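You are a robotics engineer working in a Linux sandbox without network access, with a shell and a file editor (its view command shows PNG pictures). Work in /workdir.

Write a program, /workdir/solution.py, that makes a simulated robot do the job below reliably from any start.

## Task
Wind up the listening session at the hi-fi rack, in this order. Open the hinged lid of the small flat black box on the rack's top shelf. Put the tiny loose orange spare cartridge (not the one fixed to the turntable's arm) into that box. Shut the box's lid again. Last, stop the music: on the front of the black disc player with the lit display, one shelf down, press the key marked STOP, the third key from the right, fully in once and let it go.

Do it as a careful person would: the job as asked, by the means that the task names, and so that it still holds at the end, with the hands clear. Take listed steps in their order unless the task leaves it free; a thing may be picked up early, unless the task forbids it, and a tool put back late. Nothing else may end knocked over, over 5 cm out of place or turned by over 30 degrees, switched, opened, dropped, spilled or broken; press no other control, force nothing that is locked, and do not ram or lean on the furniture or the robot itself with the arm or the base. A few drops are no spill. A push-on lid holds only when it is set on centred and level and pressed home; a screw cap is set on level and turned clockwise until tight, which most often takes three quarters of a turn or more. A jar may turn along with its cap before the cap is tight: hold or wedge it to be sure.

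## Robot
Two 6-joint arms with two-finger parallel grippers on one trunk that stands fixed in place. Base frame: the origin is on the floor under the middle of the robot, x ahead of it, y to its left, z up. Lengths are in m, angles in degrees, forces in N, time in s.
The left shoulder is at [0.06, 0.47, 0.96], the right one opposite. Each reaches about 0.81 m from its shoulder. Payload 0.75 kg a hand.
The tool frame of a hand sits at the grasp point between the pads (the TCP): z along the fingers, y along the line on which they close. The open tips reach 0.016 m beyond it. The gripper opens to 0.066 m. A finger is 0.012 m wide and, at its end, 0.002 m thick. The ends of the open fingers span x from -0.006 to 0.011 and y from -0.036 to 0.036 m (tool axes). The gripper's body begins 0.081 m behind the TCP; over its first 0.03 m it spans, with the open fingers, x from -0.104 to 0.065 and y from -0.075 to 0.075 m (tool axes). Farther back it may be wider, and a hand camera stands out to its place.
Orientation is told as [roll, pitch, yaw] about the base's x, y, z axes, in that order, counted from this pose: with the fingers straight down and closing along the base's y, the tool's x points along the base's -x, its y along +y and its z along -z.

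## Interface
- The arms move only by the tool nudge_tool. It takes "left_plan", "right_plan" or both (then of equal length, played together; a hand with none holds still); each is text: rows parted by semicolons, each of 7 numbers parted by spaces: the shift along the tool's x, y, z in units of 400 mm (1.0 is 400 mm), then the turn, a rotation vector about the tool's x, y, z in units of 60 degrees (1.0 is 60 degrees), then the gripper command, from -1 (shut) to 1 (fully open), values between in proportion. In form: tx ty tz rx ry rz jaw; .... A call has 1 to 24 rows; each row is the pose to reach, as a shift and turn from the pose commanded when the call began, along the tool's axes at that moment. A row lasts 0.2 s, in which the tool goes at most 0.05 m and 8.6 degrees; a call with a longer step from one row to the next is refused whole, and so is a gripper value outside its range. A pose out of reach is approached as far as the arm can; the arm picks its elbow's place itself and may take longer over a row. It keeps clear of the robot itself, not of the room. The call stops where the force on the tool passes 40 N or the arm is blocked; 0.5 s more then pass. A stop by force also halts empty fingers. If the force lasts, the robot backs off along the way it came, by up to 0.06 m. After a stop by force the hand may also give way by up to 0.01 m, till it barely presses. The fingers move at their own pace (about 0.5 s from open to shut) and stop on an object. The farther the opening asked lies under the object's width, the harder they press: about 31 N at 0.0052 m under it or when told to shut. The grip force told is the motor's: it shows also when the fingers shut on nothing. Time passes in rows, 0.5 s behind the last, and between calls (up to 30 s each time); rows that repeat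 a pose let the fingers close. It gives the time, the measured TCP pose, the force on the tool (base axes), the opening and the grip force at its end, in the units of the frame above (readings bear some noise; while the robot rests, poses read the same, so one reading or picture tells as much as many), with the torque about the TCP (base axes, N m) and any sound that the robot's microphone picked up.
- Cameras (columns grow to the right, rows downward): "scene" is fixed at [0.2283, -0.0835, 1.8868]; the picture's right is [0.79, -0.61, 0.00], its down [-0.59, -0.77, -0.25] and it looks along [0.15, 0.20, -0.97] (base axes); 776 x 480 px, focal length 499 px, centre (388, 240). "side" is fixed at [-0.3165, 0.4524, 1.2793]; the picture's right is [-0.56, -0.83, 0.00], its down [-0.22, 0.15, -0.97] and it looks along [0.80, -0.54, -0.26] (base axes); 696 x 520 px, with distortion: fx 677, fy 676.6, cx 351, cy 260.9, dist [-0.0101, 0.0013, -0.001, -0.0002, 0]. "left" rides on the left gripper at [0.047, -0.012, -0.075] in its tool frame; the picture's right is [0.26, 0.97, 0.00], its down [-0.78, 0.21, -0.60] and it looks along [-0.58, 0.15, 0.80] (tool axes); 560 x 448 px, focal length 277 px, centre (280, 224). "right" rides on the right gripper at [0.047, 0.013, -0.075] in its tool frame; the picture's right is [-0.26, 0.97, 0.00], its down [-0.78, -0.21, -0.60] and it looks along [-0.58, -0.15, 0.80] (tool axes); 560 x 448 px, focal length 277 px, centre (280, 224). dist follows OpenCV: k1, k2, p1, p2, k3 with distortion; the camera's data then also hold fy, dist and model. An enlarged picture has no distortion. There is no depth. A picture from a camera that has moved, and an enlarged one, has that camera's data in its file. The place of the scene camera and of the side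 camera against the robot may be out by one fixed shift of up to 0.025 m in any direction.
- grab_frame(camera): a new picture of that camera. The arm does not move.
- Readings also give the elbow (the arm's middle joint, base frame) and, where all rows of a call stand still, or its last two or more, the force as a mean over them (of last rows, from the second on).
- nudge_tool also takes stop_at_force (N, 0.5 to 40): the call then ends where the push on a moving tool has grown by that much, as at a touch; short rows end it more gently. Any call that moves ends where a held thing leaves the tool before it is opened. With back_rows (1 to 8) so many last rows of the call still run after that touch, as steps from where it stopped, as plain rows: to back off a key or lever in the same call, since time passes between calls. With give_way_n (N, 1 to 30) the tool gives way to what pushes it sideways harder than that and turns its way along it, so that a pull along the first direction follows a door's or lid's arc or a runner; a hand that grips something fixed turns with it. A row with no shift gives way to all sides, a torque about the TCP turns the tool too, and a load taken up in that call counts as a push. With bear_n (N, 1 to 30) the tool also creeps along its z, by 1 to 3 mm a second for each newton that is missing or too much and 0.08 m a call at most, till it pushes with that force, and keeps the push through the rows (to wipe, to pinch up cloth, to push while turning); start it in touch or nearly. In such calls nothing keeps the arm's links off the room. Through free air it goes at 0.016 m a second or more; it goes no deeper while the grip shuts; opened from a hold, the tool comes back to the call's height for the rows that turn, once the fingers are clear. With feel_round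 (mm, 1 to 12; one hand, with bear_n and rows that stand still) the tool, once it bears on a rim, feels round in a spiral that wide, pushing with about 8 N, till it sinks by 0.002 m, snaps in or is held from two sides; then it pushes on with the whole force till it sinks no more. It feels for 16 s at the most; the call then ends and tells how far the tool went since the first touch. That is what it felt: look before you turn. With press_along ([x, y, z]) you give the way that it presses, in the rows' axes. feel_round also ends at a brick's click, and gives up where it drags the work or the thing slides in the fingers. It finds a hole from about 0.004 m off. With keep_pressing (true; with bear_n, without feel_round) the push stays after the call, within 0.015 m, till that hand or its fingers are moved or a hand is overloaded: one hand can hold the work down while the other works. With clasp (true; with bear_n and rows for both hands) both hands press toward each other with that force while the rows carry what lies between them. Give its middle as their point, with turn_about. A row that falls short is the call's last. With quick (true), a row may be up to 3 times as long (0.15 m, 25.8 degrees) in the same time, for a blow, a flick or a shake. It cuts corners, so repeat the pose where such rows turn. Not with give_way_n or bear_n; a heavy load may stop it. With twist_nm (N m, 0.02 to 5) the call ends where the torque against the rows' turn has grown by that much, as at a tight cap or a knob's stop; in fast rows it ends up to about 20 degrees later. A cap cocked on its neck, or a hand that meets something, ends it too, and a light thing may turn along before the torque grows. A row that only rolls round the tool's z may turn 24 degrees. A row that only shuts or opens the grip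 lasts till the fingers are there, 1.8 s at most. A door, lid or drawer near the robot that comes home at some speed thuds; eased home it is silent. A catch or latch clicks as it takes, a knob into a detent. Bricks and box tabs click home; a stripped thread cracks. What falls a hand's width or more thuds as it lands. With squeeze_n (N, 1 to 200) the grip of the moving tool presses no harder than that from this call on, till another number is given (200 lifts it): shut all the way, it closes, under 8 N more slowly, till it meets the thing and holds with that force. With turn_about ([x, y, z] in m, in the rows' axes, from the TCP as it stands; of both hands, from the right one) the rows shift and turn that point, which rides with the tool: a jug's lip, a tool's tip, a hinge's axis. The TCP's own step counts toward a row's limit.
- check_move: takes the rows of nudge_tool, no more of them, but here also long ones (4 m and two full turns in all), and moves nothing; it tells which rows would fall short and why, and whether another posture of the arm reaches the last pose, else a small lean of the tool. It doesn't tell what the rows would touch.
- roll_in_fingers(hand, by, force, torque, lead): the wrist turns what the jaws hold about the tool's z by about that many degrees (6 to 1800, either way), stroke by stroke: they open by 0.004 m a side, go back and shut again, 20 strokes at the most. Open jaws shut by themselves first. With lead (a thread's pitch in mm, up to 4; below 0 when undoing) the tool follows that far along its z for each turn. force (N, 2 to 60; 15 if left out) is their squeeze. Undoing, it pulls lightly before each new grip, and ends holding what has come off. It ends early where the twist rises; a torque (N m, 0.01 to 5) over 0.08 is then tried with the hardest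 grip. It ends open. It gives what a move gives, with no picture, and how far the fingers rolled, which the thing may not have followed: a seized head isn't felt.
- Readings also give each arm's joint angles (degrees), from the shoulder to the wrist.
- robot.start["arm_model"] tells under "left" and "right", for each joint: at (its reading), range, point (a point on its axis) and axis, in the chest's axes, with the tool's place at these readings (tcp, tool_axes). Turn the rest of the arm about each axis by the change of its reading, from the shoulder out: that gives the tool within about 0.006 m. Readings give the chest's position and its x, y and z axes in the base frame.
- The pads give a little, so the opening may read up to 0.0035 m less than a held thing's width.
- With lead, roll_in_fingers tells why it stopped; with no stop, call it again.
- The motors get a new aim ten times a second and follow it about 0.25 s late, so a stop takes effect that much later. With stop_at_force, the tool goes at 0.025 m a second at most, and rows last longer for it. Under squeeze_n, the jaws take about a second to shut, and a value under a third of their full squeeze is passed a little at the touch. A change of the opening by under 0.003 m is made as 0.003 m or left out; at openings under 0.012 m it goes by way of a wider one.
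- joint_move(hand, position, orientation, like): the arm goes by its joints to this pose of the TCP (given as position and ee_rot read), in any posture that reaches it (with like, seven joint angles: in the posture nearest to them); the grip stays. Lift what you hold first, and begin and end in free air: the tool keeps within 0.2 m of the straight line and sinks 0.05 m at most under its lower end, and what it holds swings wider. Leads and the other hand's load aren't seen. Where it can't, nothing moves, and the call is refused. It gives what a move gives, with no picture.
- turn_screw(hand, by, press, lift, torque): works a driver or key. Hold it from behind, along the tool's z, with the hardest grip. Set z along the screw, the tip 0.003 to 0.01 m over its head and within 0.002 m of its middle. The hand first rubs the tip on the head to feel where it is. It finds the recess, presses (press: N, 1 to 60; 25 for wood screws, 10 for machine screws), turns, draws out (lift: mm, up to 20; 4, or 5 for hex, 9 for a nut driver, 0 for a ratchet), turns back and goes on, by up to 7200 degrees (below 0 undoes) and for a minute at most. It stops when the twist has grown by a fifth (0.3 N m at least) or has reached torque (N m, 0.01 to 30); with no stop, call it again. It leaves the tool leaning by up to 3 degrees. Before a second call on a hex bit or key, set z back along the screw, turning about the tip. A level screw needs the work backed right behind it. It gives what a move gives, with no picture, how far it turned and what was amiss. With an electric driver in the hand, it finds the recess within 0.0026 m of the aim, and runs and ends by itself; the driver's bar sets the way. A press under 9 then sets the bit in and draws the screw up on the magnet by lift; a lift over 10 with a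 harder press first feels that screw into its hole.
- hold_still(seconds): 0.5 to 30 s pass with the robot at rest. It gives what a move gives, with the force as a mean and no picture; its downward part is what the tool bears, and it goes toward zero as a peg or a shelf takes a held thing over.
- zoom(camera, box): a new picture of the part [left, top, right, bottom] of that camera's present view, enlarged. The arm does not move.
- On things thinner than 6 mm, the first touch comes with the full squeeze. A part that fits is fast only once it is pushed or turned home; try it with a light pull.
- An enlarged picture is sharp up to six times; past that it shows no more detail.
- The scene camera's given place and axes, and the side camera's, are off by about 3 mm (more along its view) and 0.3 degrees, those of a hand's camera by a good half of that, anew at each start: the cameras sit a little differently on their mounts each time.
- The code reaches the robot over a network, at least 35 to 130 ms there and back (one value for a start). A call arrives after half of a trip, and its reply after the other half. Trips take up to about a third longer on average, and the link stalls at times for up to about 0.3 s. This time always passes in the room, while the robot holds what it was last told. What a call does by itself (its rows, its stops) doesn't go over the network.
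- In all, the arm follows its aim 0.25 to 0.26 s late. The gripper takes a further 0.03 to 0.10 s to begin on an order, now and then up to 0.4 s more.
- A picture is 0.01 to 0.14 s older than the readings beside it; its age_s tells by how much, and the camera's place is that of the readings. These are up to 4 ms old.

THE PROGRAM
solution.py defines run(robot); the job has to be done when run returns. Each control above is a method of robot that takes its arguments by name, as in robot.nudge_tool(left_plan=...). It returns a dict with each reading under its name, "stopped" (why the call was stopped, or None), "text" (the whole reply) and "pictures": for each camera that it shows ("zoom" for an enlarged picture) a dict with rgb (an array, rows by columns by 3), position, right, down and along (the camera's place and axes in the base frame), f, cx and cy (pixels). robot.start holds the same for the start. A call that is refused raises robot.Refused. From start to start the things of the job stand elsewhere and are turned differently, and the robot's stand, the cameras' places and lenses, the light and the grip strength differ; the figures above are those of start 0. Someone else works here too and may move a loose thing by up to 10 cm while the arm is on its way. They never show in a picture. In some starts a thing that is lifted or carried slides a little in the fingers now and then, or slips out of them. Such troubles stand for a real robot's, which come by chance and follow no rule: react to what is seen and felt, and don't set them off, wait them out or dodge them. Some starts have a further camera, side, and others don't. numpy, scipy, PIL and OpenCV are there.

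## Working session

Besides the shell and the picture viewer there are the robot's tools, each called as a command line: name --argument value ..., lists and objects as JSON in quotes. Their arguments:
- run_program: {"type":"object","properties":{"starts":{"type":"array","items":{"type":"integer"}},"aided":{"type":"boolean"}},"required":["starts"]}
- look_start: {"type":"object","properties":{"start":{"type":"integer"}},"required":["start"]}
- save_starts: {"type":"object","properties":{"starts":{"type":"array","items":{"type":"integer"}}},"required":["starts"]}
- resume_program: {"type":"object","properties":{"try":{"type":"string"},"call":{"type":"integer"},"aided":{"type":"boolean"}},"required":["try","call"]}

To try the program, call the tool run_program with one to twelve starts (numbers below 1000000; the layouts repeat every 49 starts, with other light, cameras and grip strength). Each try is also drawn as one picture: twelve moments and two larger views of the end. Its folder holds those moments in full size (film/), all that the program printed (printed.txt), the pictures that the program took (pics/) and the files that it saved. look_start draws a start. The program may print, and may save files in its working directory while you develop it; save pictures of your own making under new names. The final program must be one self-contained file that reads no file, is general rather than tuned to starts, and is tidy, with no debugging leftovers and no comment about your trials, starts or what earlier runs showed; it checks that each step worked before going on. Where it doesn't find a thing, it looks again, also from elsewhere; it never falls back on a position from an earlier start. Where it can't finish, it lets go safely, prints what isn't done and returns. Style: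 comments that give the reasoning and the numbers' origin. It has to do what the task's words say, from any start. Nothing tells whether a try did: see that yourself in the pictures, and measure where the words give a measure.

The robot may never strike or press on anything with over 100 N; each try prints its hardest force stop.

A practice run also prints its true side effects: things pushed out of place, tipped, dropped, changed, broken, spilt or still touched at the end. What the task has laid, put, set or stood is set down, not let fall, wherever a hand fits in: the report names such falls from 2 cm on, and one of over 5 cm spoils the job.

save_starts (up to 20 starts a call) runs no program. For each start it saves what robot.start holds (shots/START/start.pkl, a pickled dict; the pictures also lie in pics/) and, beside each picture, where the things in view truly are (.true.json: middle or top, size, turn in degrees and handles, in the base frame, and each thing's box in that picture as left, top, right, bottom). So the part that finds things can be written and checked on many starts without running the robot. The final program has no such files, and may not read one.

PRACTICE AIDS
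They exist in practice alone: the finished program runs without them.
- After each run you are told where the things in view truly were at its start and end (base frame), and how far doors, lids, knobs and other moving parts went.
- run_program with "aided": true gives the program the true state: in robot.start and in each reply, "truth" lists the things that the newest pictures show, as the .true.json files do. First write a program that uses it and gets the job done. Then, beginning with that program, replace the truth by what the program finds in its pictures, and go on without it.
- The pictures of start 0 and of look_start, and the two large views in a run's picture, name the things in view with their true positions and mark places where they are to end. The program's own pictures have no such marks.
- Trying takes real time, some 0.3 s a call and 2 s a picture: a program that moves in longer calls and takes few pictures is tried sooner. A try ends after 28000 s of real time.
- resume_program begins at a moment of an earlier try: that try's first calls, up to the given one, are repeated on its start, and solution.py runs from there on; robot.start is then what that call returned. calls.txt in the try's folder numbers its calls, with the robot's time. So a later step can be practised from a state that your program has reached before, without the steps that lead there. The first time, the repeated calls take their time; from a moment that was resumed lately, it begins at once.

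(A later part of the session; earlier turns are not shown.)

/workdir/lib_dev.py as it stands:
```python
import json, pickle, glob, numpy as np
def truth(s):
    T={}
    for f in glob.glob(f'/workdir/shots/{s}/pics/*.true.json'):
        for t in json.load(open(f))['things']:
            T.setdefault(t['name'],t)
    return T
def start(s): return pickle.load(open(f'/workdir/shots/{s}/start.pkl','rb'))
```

View /workdir/pics/m_scene.png

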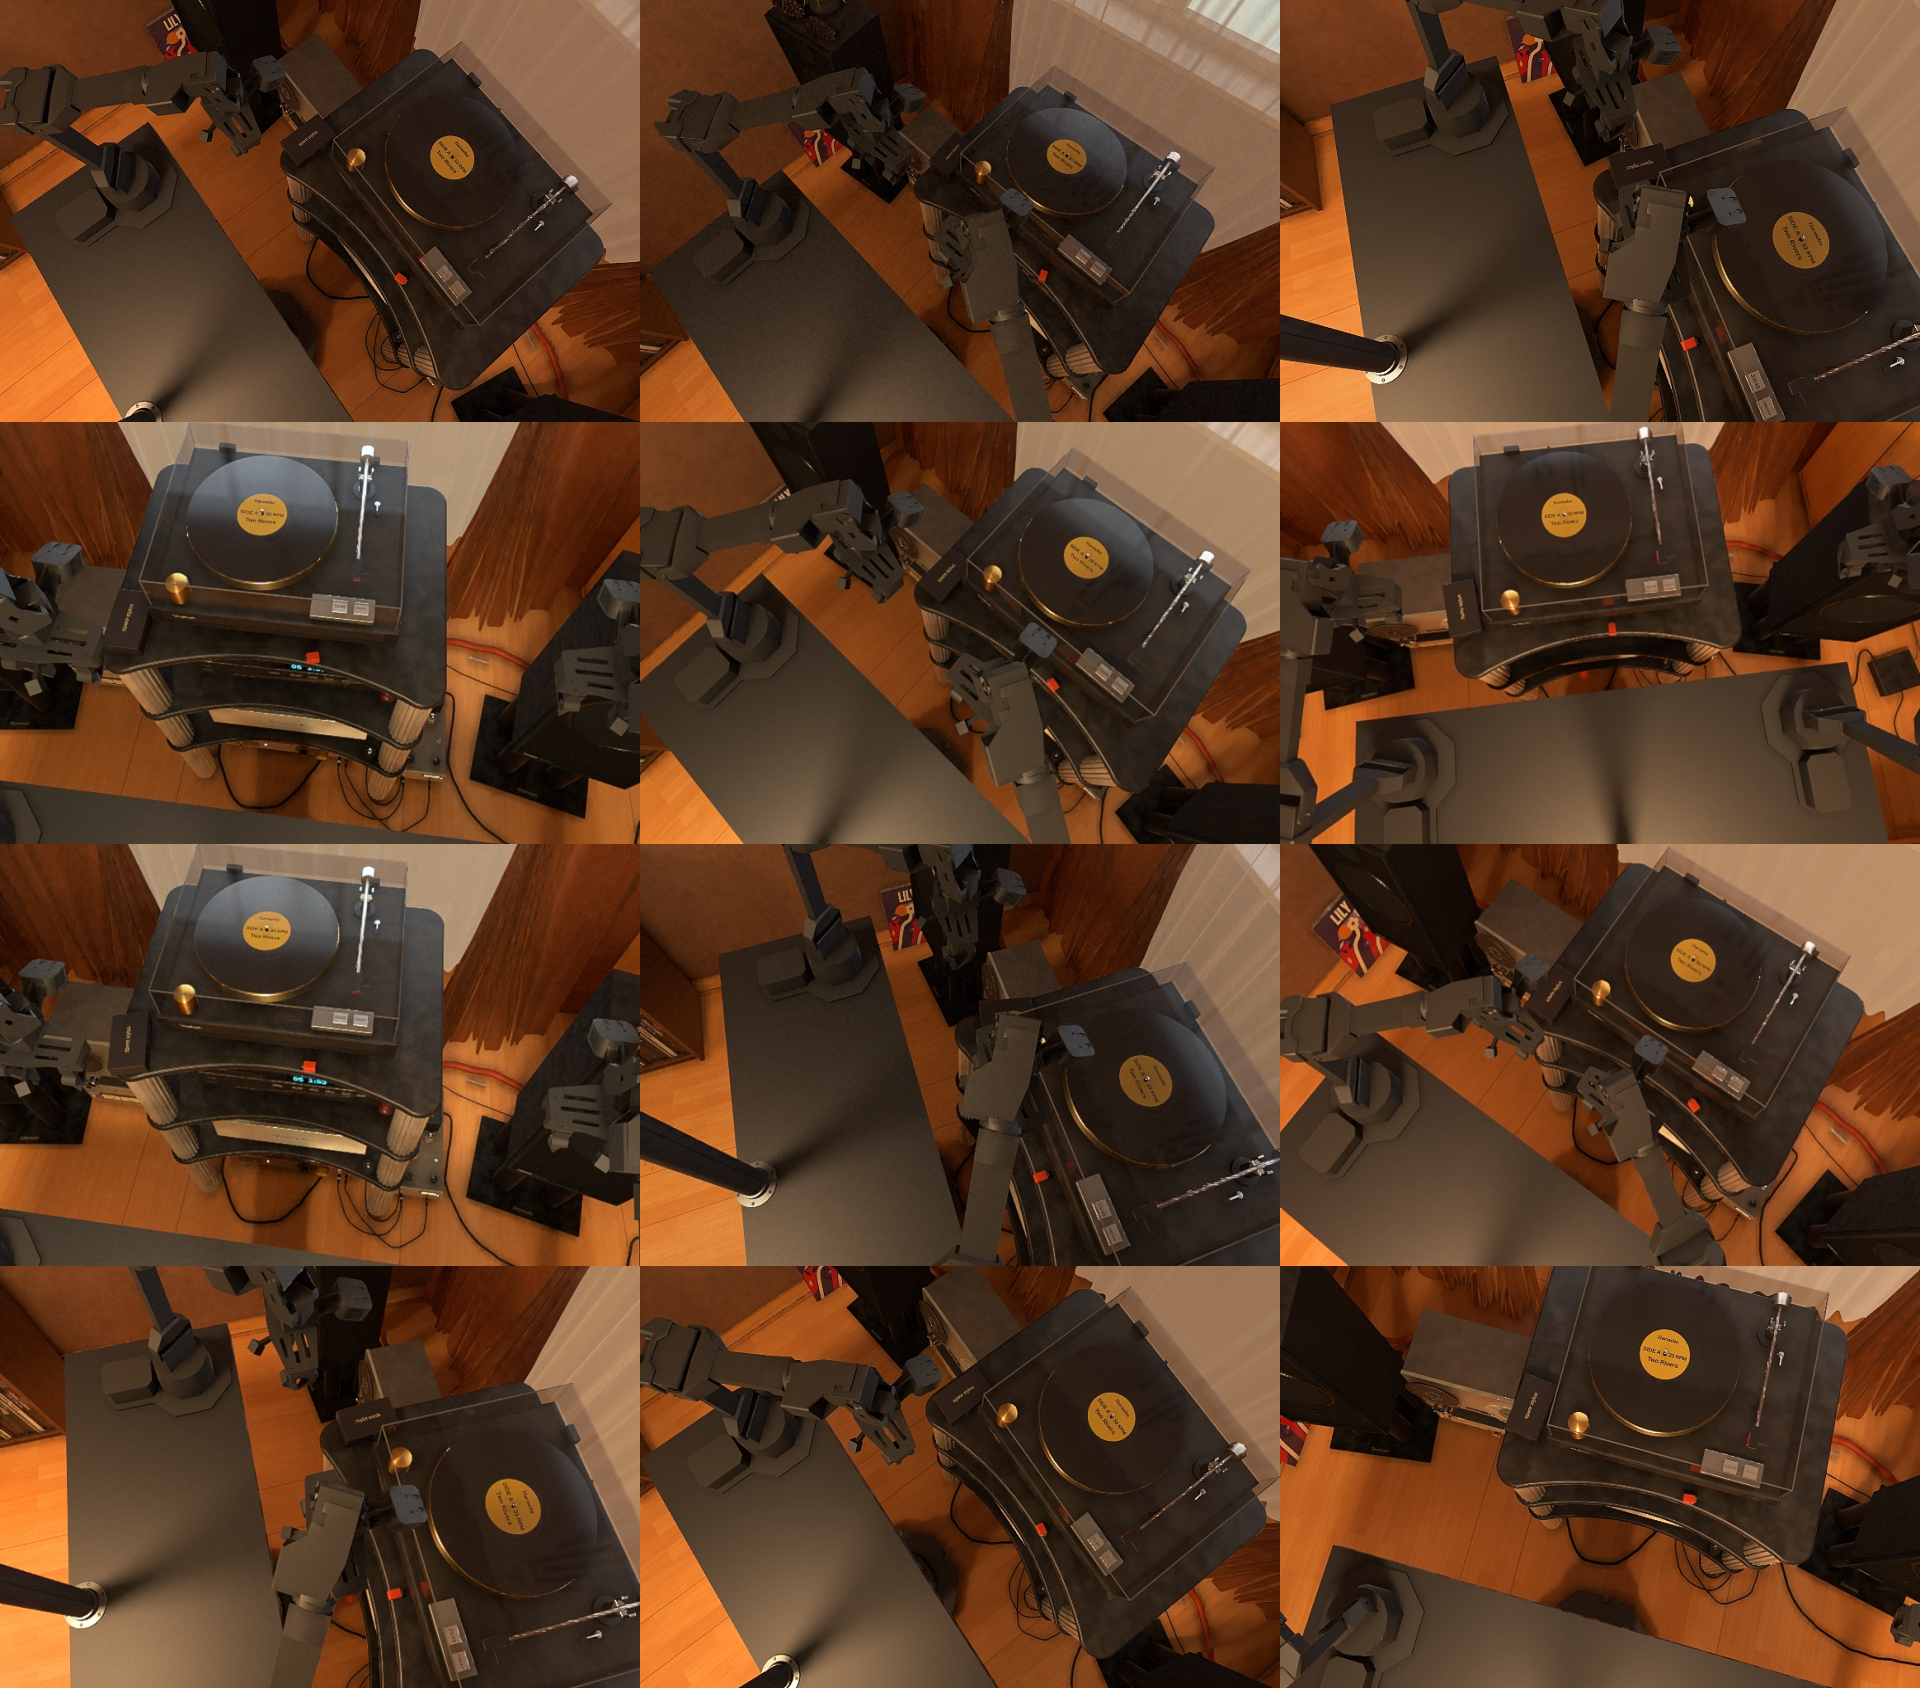

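View /workdir/pics/m_side.png

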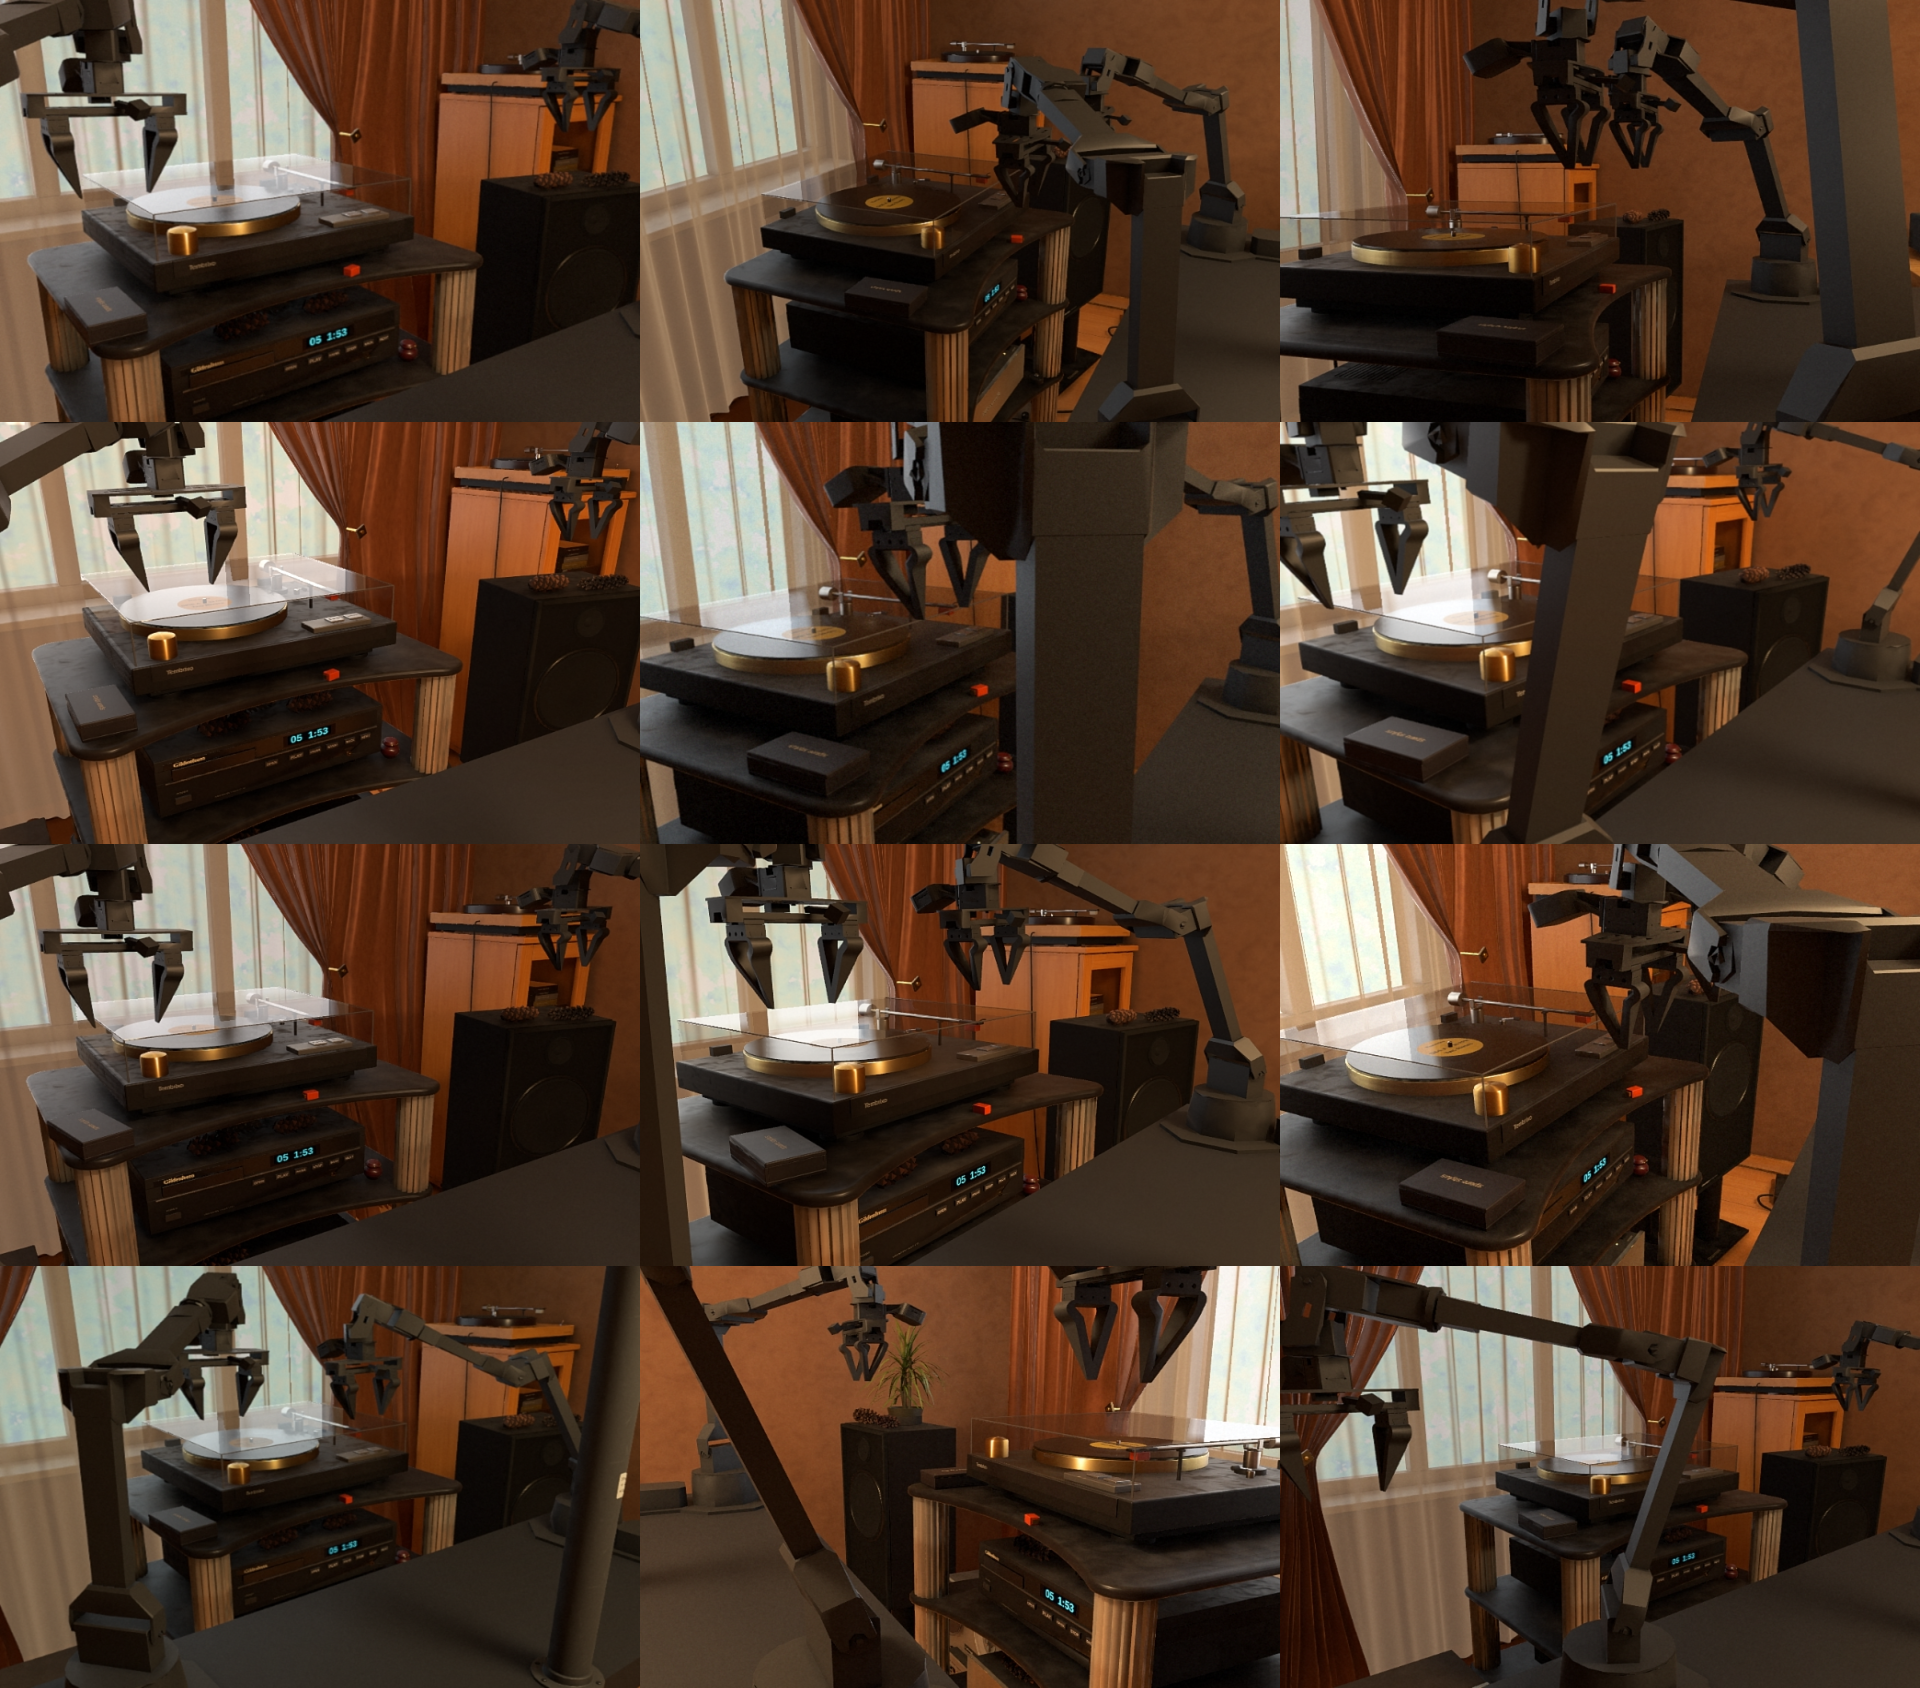

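```bash
cd /workdir; cat > solution.py <<'EOF'
import numpy as np
def proj(p,X):
    d=np.array(X)-p['position']; z=d@p['along']
    return np.array([p['cx']+p['f']*(d@p['right'])/z, p['cy']+p['f']*(d@p['down'])/z]), z
def run(robot):
    T={t['name']:t for t in robot.start['truth']} if isinstance(robot.start['truth'],list) else robot.start['truth']
    print(type(robot.start['truth']), list(T))
    print([m for m in dir(robot) if not m.startswith('_')])
    for cam,name,r in (('scene','stylus box',0.1),('side','stylus box',0.1),('left','stylus box',0.1),('side','disc player stop key',0.12),('scene','spare cartridge',0.06)):
        p=robot.start['pictures'][cam]
        (u,v),z=proj(p,T[name]['centre']); h=r*p['f']/z
        o=robot.zoom(camera=cam,box=[int(u-h),int(v-h*.75),int(u+h),int(v+h*.75)])
        print(cam,[int(u-h),int(v-h*.75),int(u+h),int(v+h*.75)],o['text'])
        print({k:(b.shape if k=='rgb' else b) for k,b in o['pictures']['zoom'].items()}, list(o))
    o=robot.check_move(left_plan='0 0 0.1 0 0 0 1; 0 0 0.9 0 0 0 1; 0 2 0 0 0 0 1')
    print(o)
    o=robot.nudge_tool(left_plan='0 0 0.05 0 0 0 1; 0 0 0.1 0 0 0 1')
    print(o['text'], list(o), list(o['pictures']))
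EOF
```

```text
(no output)
```

run_program --starts '[0]' --aided true

```text
start 0: the program ran to its end; ended at 2 s after 7 calls; force stops 0; side effects: none; picture: runs/003_start0/film.png
truly, at the start (base frame, m): stylus box lid middle [0.475, 0.267, 0.916], turned to -0.0 degrees (shut 0.0, open 105.0); spare cartridge middle [0.453, -0.126, 0.893], turned -163.0 degrees; stylus box middle [0.476, 0.267, 0.899], turned -90.0 degrees; disc player stop key middle [0.498, -0.158, 0.701], slid to -0.0 (shut 0.0, open 0.002); brass weight middle [0.515, 0.136, 0.986], turned -90.0 degrees; black turntable start key middle [0.515, -0.211, 0.98], slid to -0.0 (shut 0.0, open 0.002); black turntable speed key middle [0.515, -0.171, 0.98], slid to -0.0 (shut 0.0, open 0.002); fir cone middle [0.551, -0.778, 0.967], turned -96.0 degrees
truly, at the end (base frame, m): stylus box lid middle [0.475, 0.267, 0.916], turned to -0.0 degrees (shut 0.0, open 105.0); spare cartridge middle [0.453, -0.126, 0.893], turned -163.0 degrees; stylus box middle [0.476, 0.267, 0.899], turned -90.0 degrees; disc player stop key middle [0.498, -0.158, 0.701], slid to -0.0 (shut 0.0, open 0.002); brass weight middle [0.515, 0.136, 0.986], turned -90.0 degrees; black turntable start key middle [0.515, -0.211, 0.98], slid to -0.0 (shut 0.0, open 0.002); black turntable speed key middle [0.515, -0.171, 0.98], slid to -0.0 (shut 0.0, open 0.002); fir cone middle [0.551, -0.778, 0.967], turned -96.0 degrees; fir cone middle [0.54, 0.035, 0.791], turned -86.0 degrees
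truly, parts that move: stylus box lid turns from 0 (shut) to 105 (open) degrees: -0 at the start, -0 to -0 on the way, -0 at the end; disc player stop key slides from 0 (shut) to 2 (open) mm: -0 at the start, -0 to -0 on the way, -0 at the end; black turntable start key slides from 0 (shut) to 2 (open) mm: -0 at the start, -0 to -0 on the way, -0 at the end; black turntable speed key slides from 0 (shut) to 2 (open) mm: -0 at the start, -0 to -0 on the way, -0 at the end
916], 'handles': [[0.414, 0.267, 0.916]], 'moves': 'turns', 'axis': [-0.01, 1.0, 0.0], 'pivot': [0.536, 0.267, 0.912], 'now': -0.0, 'shut_open': [0.0, 105.0]}, {'name': 'spare cartridge', 'centre': [0.453, -0.126, 0.893], 'size': [0.016, 0.028, 0.015], 'yaw': -163.0, 'tilt': 0, 'foot_top_z': [0.886, 0.901]}, {'name': 'stylus box', 'centre': [0.476, 0.267, 0.899], 'size': [0.074, 0.12, 0.026], 'yaw': -90.0, 'tilt': 0, 'foot_top_z': [0.886, 0.912]}, {'name': 'disc player stop key', 'centre': [0.498, -0.158, 0.701], 'handles': [[0.496, -0.158, 0.701]], 'moves': 'slides', 'axis': [1.0, 0.0, 0.0], 'now': -0.0, 'shut_open': [0.0, 0.002]}, {'name': 'brass weight', 'centre': [0.515, 0.136, 0.986], 'size': [0.043, 0.043, 0.04], 'yaw': -90.0, 'tilt': 0, 'foot_top_z': [0.966, 1.006]}, {'name': 'black turntable start key', 'centre': [0.515, -0.211, 0.98], 'handles': [[0.515, -0.211, 0.982]], 'moves': 'slides', 'axis': [0.0, 0.0, -1.0], 'now': -0.0, 'shut_open': [0.0, 0.002]}, {'name': 'black turntable speed key', 'centre': [0.515, -0.171, 0.98], 'handles': [[0.515, -0.171, 0.982]], 'moves': 'slides', 'axis': [0.0, 0.0, -1.0], 'now': -0.0, 'shut_open': [0.0, 0.002]}, {'name': 'fir cone', 'centre': [0.551, -0.778, 0.967], 'size': [0.115, 0.047, 0.047], 'yaw': -96.0, 'tilt': 0, 'foot_top_z': [0.944, 0.991]}], 'pictures':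 {}}
clock: 1.5
left_position: [0.3147, 0.2764, 1.0938]
left_ee_rot: [0.8, 1.2, -0.1]
left_ft_force: [11.3, -10.0, 6.9]
left_ft_torque: [0.17, 0.22, 0.04]
left_finger_gap: 0.0659
left_grip_force: 0.0
left_joint angles: [37.2, -6.3, 0.0, 90.8, 0.1, 97.0, 37.0]
left_elbow: [0.081, 0.4541, 1.265]
right_position: [0.3006, -0.4704, 1.1581]
right_ee_rot: [-0.1, 0.5, 0.2]
right_ft_force: [0.3, -0.5, 0.4]
right_ft_torque: [-0.04, 0.05, 0.0]
right_finger_gap: 0.0659
right_grip_force: 0.1
right_joint angles: [0.0, -19.2, 0.0, 90.7, -0.1, 109.0, -0.2]
right_elbow: [0.018, -0.4698, 1.2629]
left joints allow a turn about the tool's z of: [210.0, -130.0]
chest position: [0.0, -0.0001, 0.96]
chest axes: [[1.0, 0.0, 0.0], [0.0, 1.0, 0.0], [0.0, 0.0, 1.0]] ['stopped', 'text', 'clock', 'left_position', 'left_ee_rot', 'left_ft_force', 'left_ft_torque', 'left_finger_gap', 'left_grip_force', 'left_joint angles', 'left_elbow', 'right_position', 'right_ee_rot', 'right_ft_force', 'right_ft_torque', 'right_finger_gap', 'right_grip_force', 'right_joint angles', 'right_elbow', "left joints allow a turn about the tool's z of", 'chest position', 'chest axes', 'truth', 'pictures'] []
```

```bash
cd /workdir; ls -R runs/003_start0; cut -c1-700 runs/003_start0/printed.txt | head -30; cat runs/003_start0/calls.txt; python3 -c "
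import cv2,glob,numpy as np
ims=[cv2.imread(f) for f in sorted(glob.glob('runs/003_start0/pics/*zoom*.png'))]
print([i.shape for i in ims])
ims=[cv2.resize(i,(640,480)) for i in ims]
ims=[(255*(i/255.)**0.6).astype(np.uint8) for i in ims]
ims.append(ims[0]*0)
cv2.imwrite('pics/m.png',np.vstack([np.hstack(ims[:3]),np.hstack(ims[3:6])]))
"
```

```text
runs/003_start0:
calls.txt
film
film.png
pics
printed.txt
solution.py

runs/003_start0/film:
00_0s.png
01_0s.png
02_0s.png
03_0s.png
04_0s.png
05_0s.png
06_2s.png
07_2s.png
08_2s.png
09_2s.png
10_2s.png
11_2s.png

runs/003_start0/pics:
000_left.json
000_left.png
000_right.json
000_right.png
000_scene.json
000_scene.png
000_side.json
000_side.png
001_zoom.json
001_zoom.png
002_zoom.json
002_zoom.png
003_zoom.json
003_zoom.png
004_zoom.json
004_zoom.png
005_zoom.json
005_zoom.png
<class 'list'> ['stylus box lid', 'spare cartridge', 'stylus box', 'disc player stop key', 'brass weight', 'black turntable start key', 'black turntable speed key', 'fir cone']
['Refused', 'start']
scene [332, 128, 426, 198] 6.86 times; it has an f, cx and cy of its own
{'position': array([ 0.2283, -0.0835,  1.8868]), 'right': array([ 0.7927, -0.6096,  0.    ]), 'down': array([-0.5896, -0.7667, -0.2541]), 'along': array([ 0.1549,  0.2014, -0.9672]), 'f': 3422.1, 'cx': 449.7, 'cy': 768.0, 'age_s': 0.04, 'rgb': (480, 776, 3)} ['stopped', 'text', '6.86 times; it has an f, cx and cy of its own', 'truth', 'pictures']
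side [32, 337, 195, 459] 4.21 times; it has an f, cx and cy of its own
{'position': array([-0.3165,  0.4524,  1.2793]), 'right': array([-0.5615, -0.8275,  0.    ]), 'down': array([-0.216 ,  0.1465, -0.9653]), 'along': array([ 0.7988, -0.542 , -0.261 ]), 'f': 2849.2, 'cx': 1349.9, 'cy': -321.0, 'age_s': 0.033, 'rgb': (517, 696, 3)} ['stopped', 'text', '4.21 times; it has an f, cx and cy of its own', 'truth', 'pictures']
left [166, 152, 314, 263] 3.78 times; it has an f, cx and cy of its own
{'position': array([0.2662, 0.2653, 1.2122]), 'right': array([-0.2533,  0.9673,  0.0059]), 'down': array([0.7803, 0.2008, 0.5923]), 'along': array([ 0.5718,  0.1546, -0.8057]), 'f': 1046.9, 'cx': 431.4, 'cy': 286.4, 'age_s': 0.037, 'rgb': (448, 560, 3)} ['stopped', 'text', '3.78 times; it has an f, cx and cy of its own', 'truth', 'pictures']
side [307, 382, 451, 489] 4.81 times; it has an f, cx and cy of its own
{'position': array([-0.3165,  0.4524,  1.2793]), 'right': array([-0.5615, -0.8275,  0.    ]), 'down': array([-0.216 ,  0.1465, -0.9653]), 'along': array([ 0.7988, -0.542 , -0.261 ]), 'f': 3255.3, 'cx': 212.8, 'cy': -583.2, 'age_s': 0.036, 'rgb': (517, 696, 3)} ['stopped', 'text', '4.81 times; it has an f, cx and cy of its own', 'truth', 'pictures']
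scene [460, 294, 521, 339] 10.67 times; it has an f, cx and cy of its own
{'position': array([ 0.2283, -0.0835,  1.8868]), 'right': array([ 0.7927, -0.6096,  0.    ]), 'down': array([-0.5896, -0.7667, -0.2541]), 'along': array([ 0.1549,  0.2014, -0.9672]), 'f': 5323.2, 'cx': -705.3, 'cy': -576.0, 'age_s': 0.022, 'rgb': (480, 776, 3)} ['stopped', 'text', '10.67 times; it has an f, cx and cy of its own', 'truth', 'pictures']
{'stopped': None, 'text': 'left hand would fall short: row 3 (row 3: the arm is stretched; short by 0.169 m and 0.0 degrees; no clear posture reaches the last pose from here)', 'left hand would fall short': 'row 3 (row 3: the arm is stretched; short by 0.169 m and 0.0 degrees; no clear posture reaches the last pose from here)', 'truth': [{'name': 'stylus box lid', 'centre': [0.475, 0.267, 0.916], 'handles': [[0.414, 0.267, 0.916]], 'moves': 'turns', 'axis': [-0.01, 1.0, 0.0], 'pivot': [0.536, 0.267, 0.912], 'now': -0.0, 'shut_open': [0.0, 105.0]}, {'name': 'spare cartridge', 'centre': [0.453, -0.126, 0.893], 'size': [0.016, 0.028, 0.015], 'yaw': -163.0, 'tilt': 0, 'foot_top_z': [0.886, 0.901
clock: 1.5
left_position: [0.3147, 0.2764, 1.0938]
left_ee_rot: [0.8, 1.2, -0.1]
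left_ft_force: [11.3, -10.0, 6.9]
left_ft_torque: [0.17, 0.22, 0.04]
left_finger_gap: 0.0659
left_grip_force: 0.0
left_joint angles: [37.2, -6.3, 0.0, 90.8, 0.1, 97.0, 37.0]
left_elbow: [0.081, 0.4541, 1.265]
right_position: [0.3006, -0.4704, 1.1581]
right_ee_rot: [-0.1, 0.5, 0.2]
right_ft_force: [0.3, -0.5, 0.4]
right_ft_torque: [-0.04, 0.05, 0.0]
right_finger_gap: 0.0659
right_grip_force: 0.1
right_joint angles: [0.0, -19.2, 0.0, 90.7, -0.1, 109.0, -0.2]
right_elbow: [0.018, -0.4698, 1.2629]
1 0.1 s zoom
2 0.2 s zoom
3 0.3 s zoom
4 0.3 s zoom
5 0.5 s zoom
6 0.6 s check_move
7 1.5 s nudge_tool
[(480, 776, 3), (517, 696, 3), (448, 560, 3), (517, 696, 3), (480, 776, 3)]
```

View /workdir/pics/m.png

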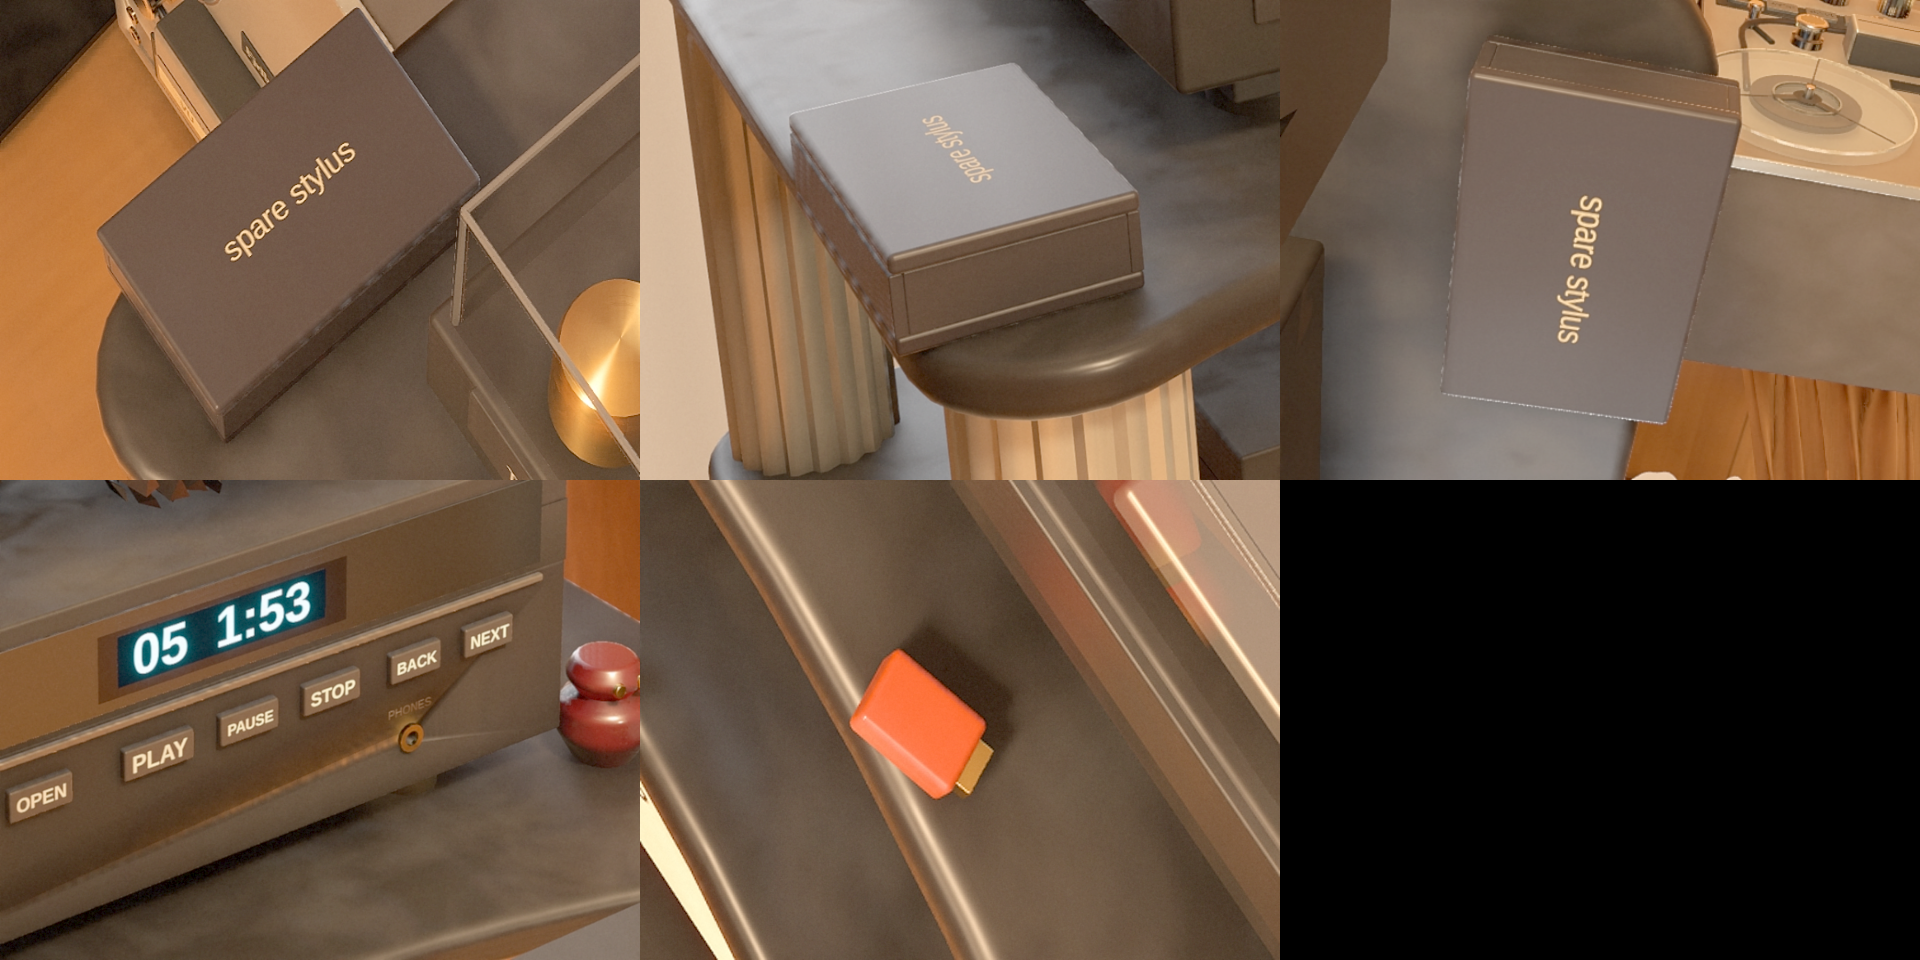

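```bash
cd /workdir; cat >> lib_dev.py <<'EOF'
def proj(p,X):
    d=np.atleast_2d(np.array(X,float))-p['position']; z=d@p['along']
    return np.stack([p['cx']+p['f']*(d@p['right'])/z, p['cy']+p['f']*(d@p['down'])/z],-1)
def back(p,uv,z=None,axis=2):
    uv=np.atleast_2d(np.array(uv,float))
    d=np.outer((uv[:,0]-p['cx'])/p['f'],p['right'])+np.outer((uv[:,1]-p['cy'])/p['f'],p['down'])+np.array(p['along'])
    t=(z-p['position'][axis])/d[:,axis]
    return np.array(p['position'])+d*t[:,None]
def corners(t):
    a=np.radians(t['yaw']); R=np.array([[np.cos(a),-np.sin(a),0],[np.sin(a),np.cos(a),0],[0,0,1]])
    s=np.array([[i,j,k] for i in(-.5,.5) for j in (-.5,.5) for k in (-.5,.5)])*t['size']
    return s@R.T+t['centre']
def loadpic(path):
    import cv2
    p={k:(np.array(v) if isinstance(v,list) else v) for k,v in json.load(open(path.replace('.png','.json'))).items()}
    p['rgb']=cv2.imread(path)[...,::-1].copy(); return p
EOF
python3 -c "
from lib_dev import *
for s in range(30):
    d=start(s); out=str(s)
    for cam in ('scene','side','left','right'):
        if cam not in d['pictures']: continue
        p=d['pictures'][cam]
        out+=' | '+cam
        for t in json.load(open(f'shots/{s}/pics/000_{cam}.true.json'))['things']:
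            if t['name'] in('spare cartridge','stylus box') and 'box' in t:
                uv=proj(p,corners(t)); b=np.r_[uv.min(0),uv.max(0)]
                e=np.array(t['box'])-b
                out+=' %s(%.0f,%.0f)'%(t['name'][:2],(e[0]+e[2])/2,(e[1]+e[3])/2)
    print(out)
"
```

```text
0 | scene sp(-5,-0) st(-6,12) | side sp(1,-8) st(-0,-1) | left st(-0,-37) | right
1 | scene sp(6,-7) st(4,0) | side sp(-2,-7) st(-3,-2) | left st(-3,-27) | right sp(-10,4)
2 | scene sp(4,10) st(2,12) | side sp(6,-12) st(8,-13) | left st(29,-33) | right sp(7,-5) st(-8,-30)
3 | scene sp(-3,-1) st(-6,11) | side sp(5,-5) st(2,1) | left st(16,-7) | right
4 | scene sp(6,-5) st(-4,11) | side sp(-3,-12) st(-5,-3) | left st(9,-21) | right sp(-8,10)
5 | scene sp(-4,0) st(-1,-0) | side sp(-4,-7) st(-8,3) | left st(12,10) | right
6 | scene sp(-5,-9) st(-6,-10) | side sp(-5,-9) st(-8,-2) | left st(-1,-39) | right
7 | scene sp(3,1) | side sp(-1,-8) st(-1,-5) | left st(24,-34) | right sp(10,-5) st(2,-26)
8 | scene sp(-4,-1) st(-12,15) | side sp(2,-5) st(-0,7) | left st(9,-14) | right sp(8,-6) st(-10,-31)
9 | scene sp(1,-9) st(2,0) | side sp(-1,-7) st(-3,-2) | left st(-2,-45) | right sp(1,5) st(-27,-26)
10 | scene sp(-2,-3) st(-3,10) | side sp(-4,-12) st(-3,-7) | left st(2,-1) | right
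11 | scene sp(2,-4) st(1,4) | side sp(-2,-6) st(-1,-4) | left | right
12 | scene sp(-4,-6) st(-3,16) | side sp(0,-9) st(3,-6) | left st(-8,-37) | right sp(-0,-3)
13 | scene sp(1,-4) st(-13,3) | side sp(-3,-5) st(-4,2) | left sp(12,-5) st(10,-34) | right sp(-16,-1) st(-28,-30)
14 | scene sp(6,-5) st(3,-3) | side sp(-0,-5) st(-5,-2) | left st(2,-29) | right
15 | scene sp(-6,-0) st(-4,0) | side sp(-2,-7) st(-3,1) | left sp(7,-4) st(6,-33) | right
16 | scene sp(-1,-5) st(4,-3) | side sp(-2,-7) st(-2,1) | left st(14,-27) | right
17 | scene sp(-0,-9) st(-9,9) | side sp(-7,-10) st(-10,-6) | left sp(-1,8) st(-9,9) | right
18 | scene sp(-1,-4) st(-1,2) | side sp(-1,-5) st(-0,2) | left | right sp(12,-7) st(-29,-15)
19 | scene sp(1,1) st(-4,18) | side sp(3,-6) st(3,-0) | left st(5,-33) | right
20 | scene sp(5,-1) st(-5,20) | side sp(-2,-12) st(-2,-7) | left st(2,-49) | right
21 | scene sp(3,-7) st(-5,11) | side sp(-2,-10) st(1,-6) | left | right
22 | scene sp(-2,-3) st(10,17) | side sp(4,-6) st(4,-3) | left | right
23 | scene sp(1,2) st(2,10) | side sp(2,-7) st(4,-6) | left st(11,-44) | right sp(-9,-2) st(-31,-27)
24 | scene sp(-4,3) st(-20,10) | side sp(7,-10) st(10,-5) | left st(-2,-3) | right st(-23,-36)
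25 | scene sp(-0,-4) st(13,27) | side sp(-2,-6) st(-5,-1) | left | right sp(-10,-7)
26 | scene sp(-0,-5) st(-13,3) | side sp(-4,-8) st(-7,-4) | left st(7,-59) | right
27 | scene sp(-4,-4) st(-6,12) | side sp(-5,-7) st(-6,-7) | left | right
28 | scene sp(-3,3) st(-2,6) | side sp(2,-7) st(1,-4) | left st(13,-30) | right
29 | scene sp(5,1) st(-7,9) | side sp(-3,-8) st(-4,-4) | left st(-11,-19) | right sp(-19,-5)
```

```bash
cd /workdir; python3 -c "
from lib_dev import *
import cv2
def ortho(p,z,off,x0=0.1,x1=0.95,y0=-0.45,y1=0.4,res=0.001):
    xs=np.arange(x1,x0,-res); ys=np.arange(y1,y0,-res)
    X,Y=np.meshgrid(xs,ys,indexing='ij')
    P=np.stack([X+off[0],Y+off[1],np.full_like(X,z)],-1).reshape(-1,3)
    uv=proj(p,P).reshape(X.shape+(2,)).astype(np.float32)
    im=cv2.remap(p['rgb'][...,::-1],uv[...,0]-.5,uv[...,1]-.5,cv2.INTER_CUBIC)
    im=(255*(im/255.)**0.6).astype(np.uint8)
    for x in np.arange(x0,x1,0.1):
        r=int(round((x1-x)/res)); cv2.line(im,(0,r),(im.shape[1],r),(0,160,0),1); cv2.putText(im,'%.2f'%x,(2,r-2),0,.45,(0,255,0))
    for y in np.arange(-0.4,y1,0.1):
        c=int(round((y1-y)/res)); cv2.line(im,(c,0),(c,im.shape[0]),(0,160,0),1); cv2.putText(im,'%.2f'%y,(c+2,12),0,.45,(0,255,0))
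    return im
ims=[]
for s in (11,10):
    k=truth(s)['disc player stop key']['handles'][0]
    ims.append(ortho(start(s)['pictures']['scene'],0.886,(k[0]-0.496,k[1]+0.158)))
cv2.imwrite('pics/m.png',np.hstack(ims))
"
```

```text
(no output)
```

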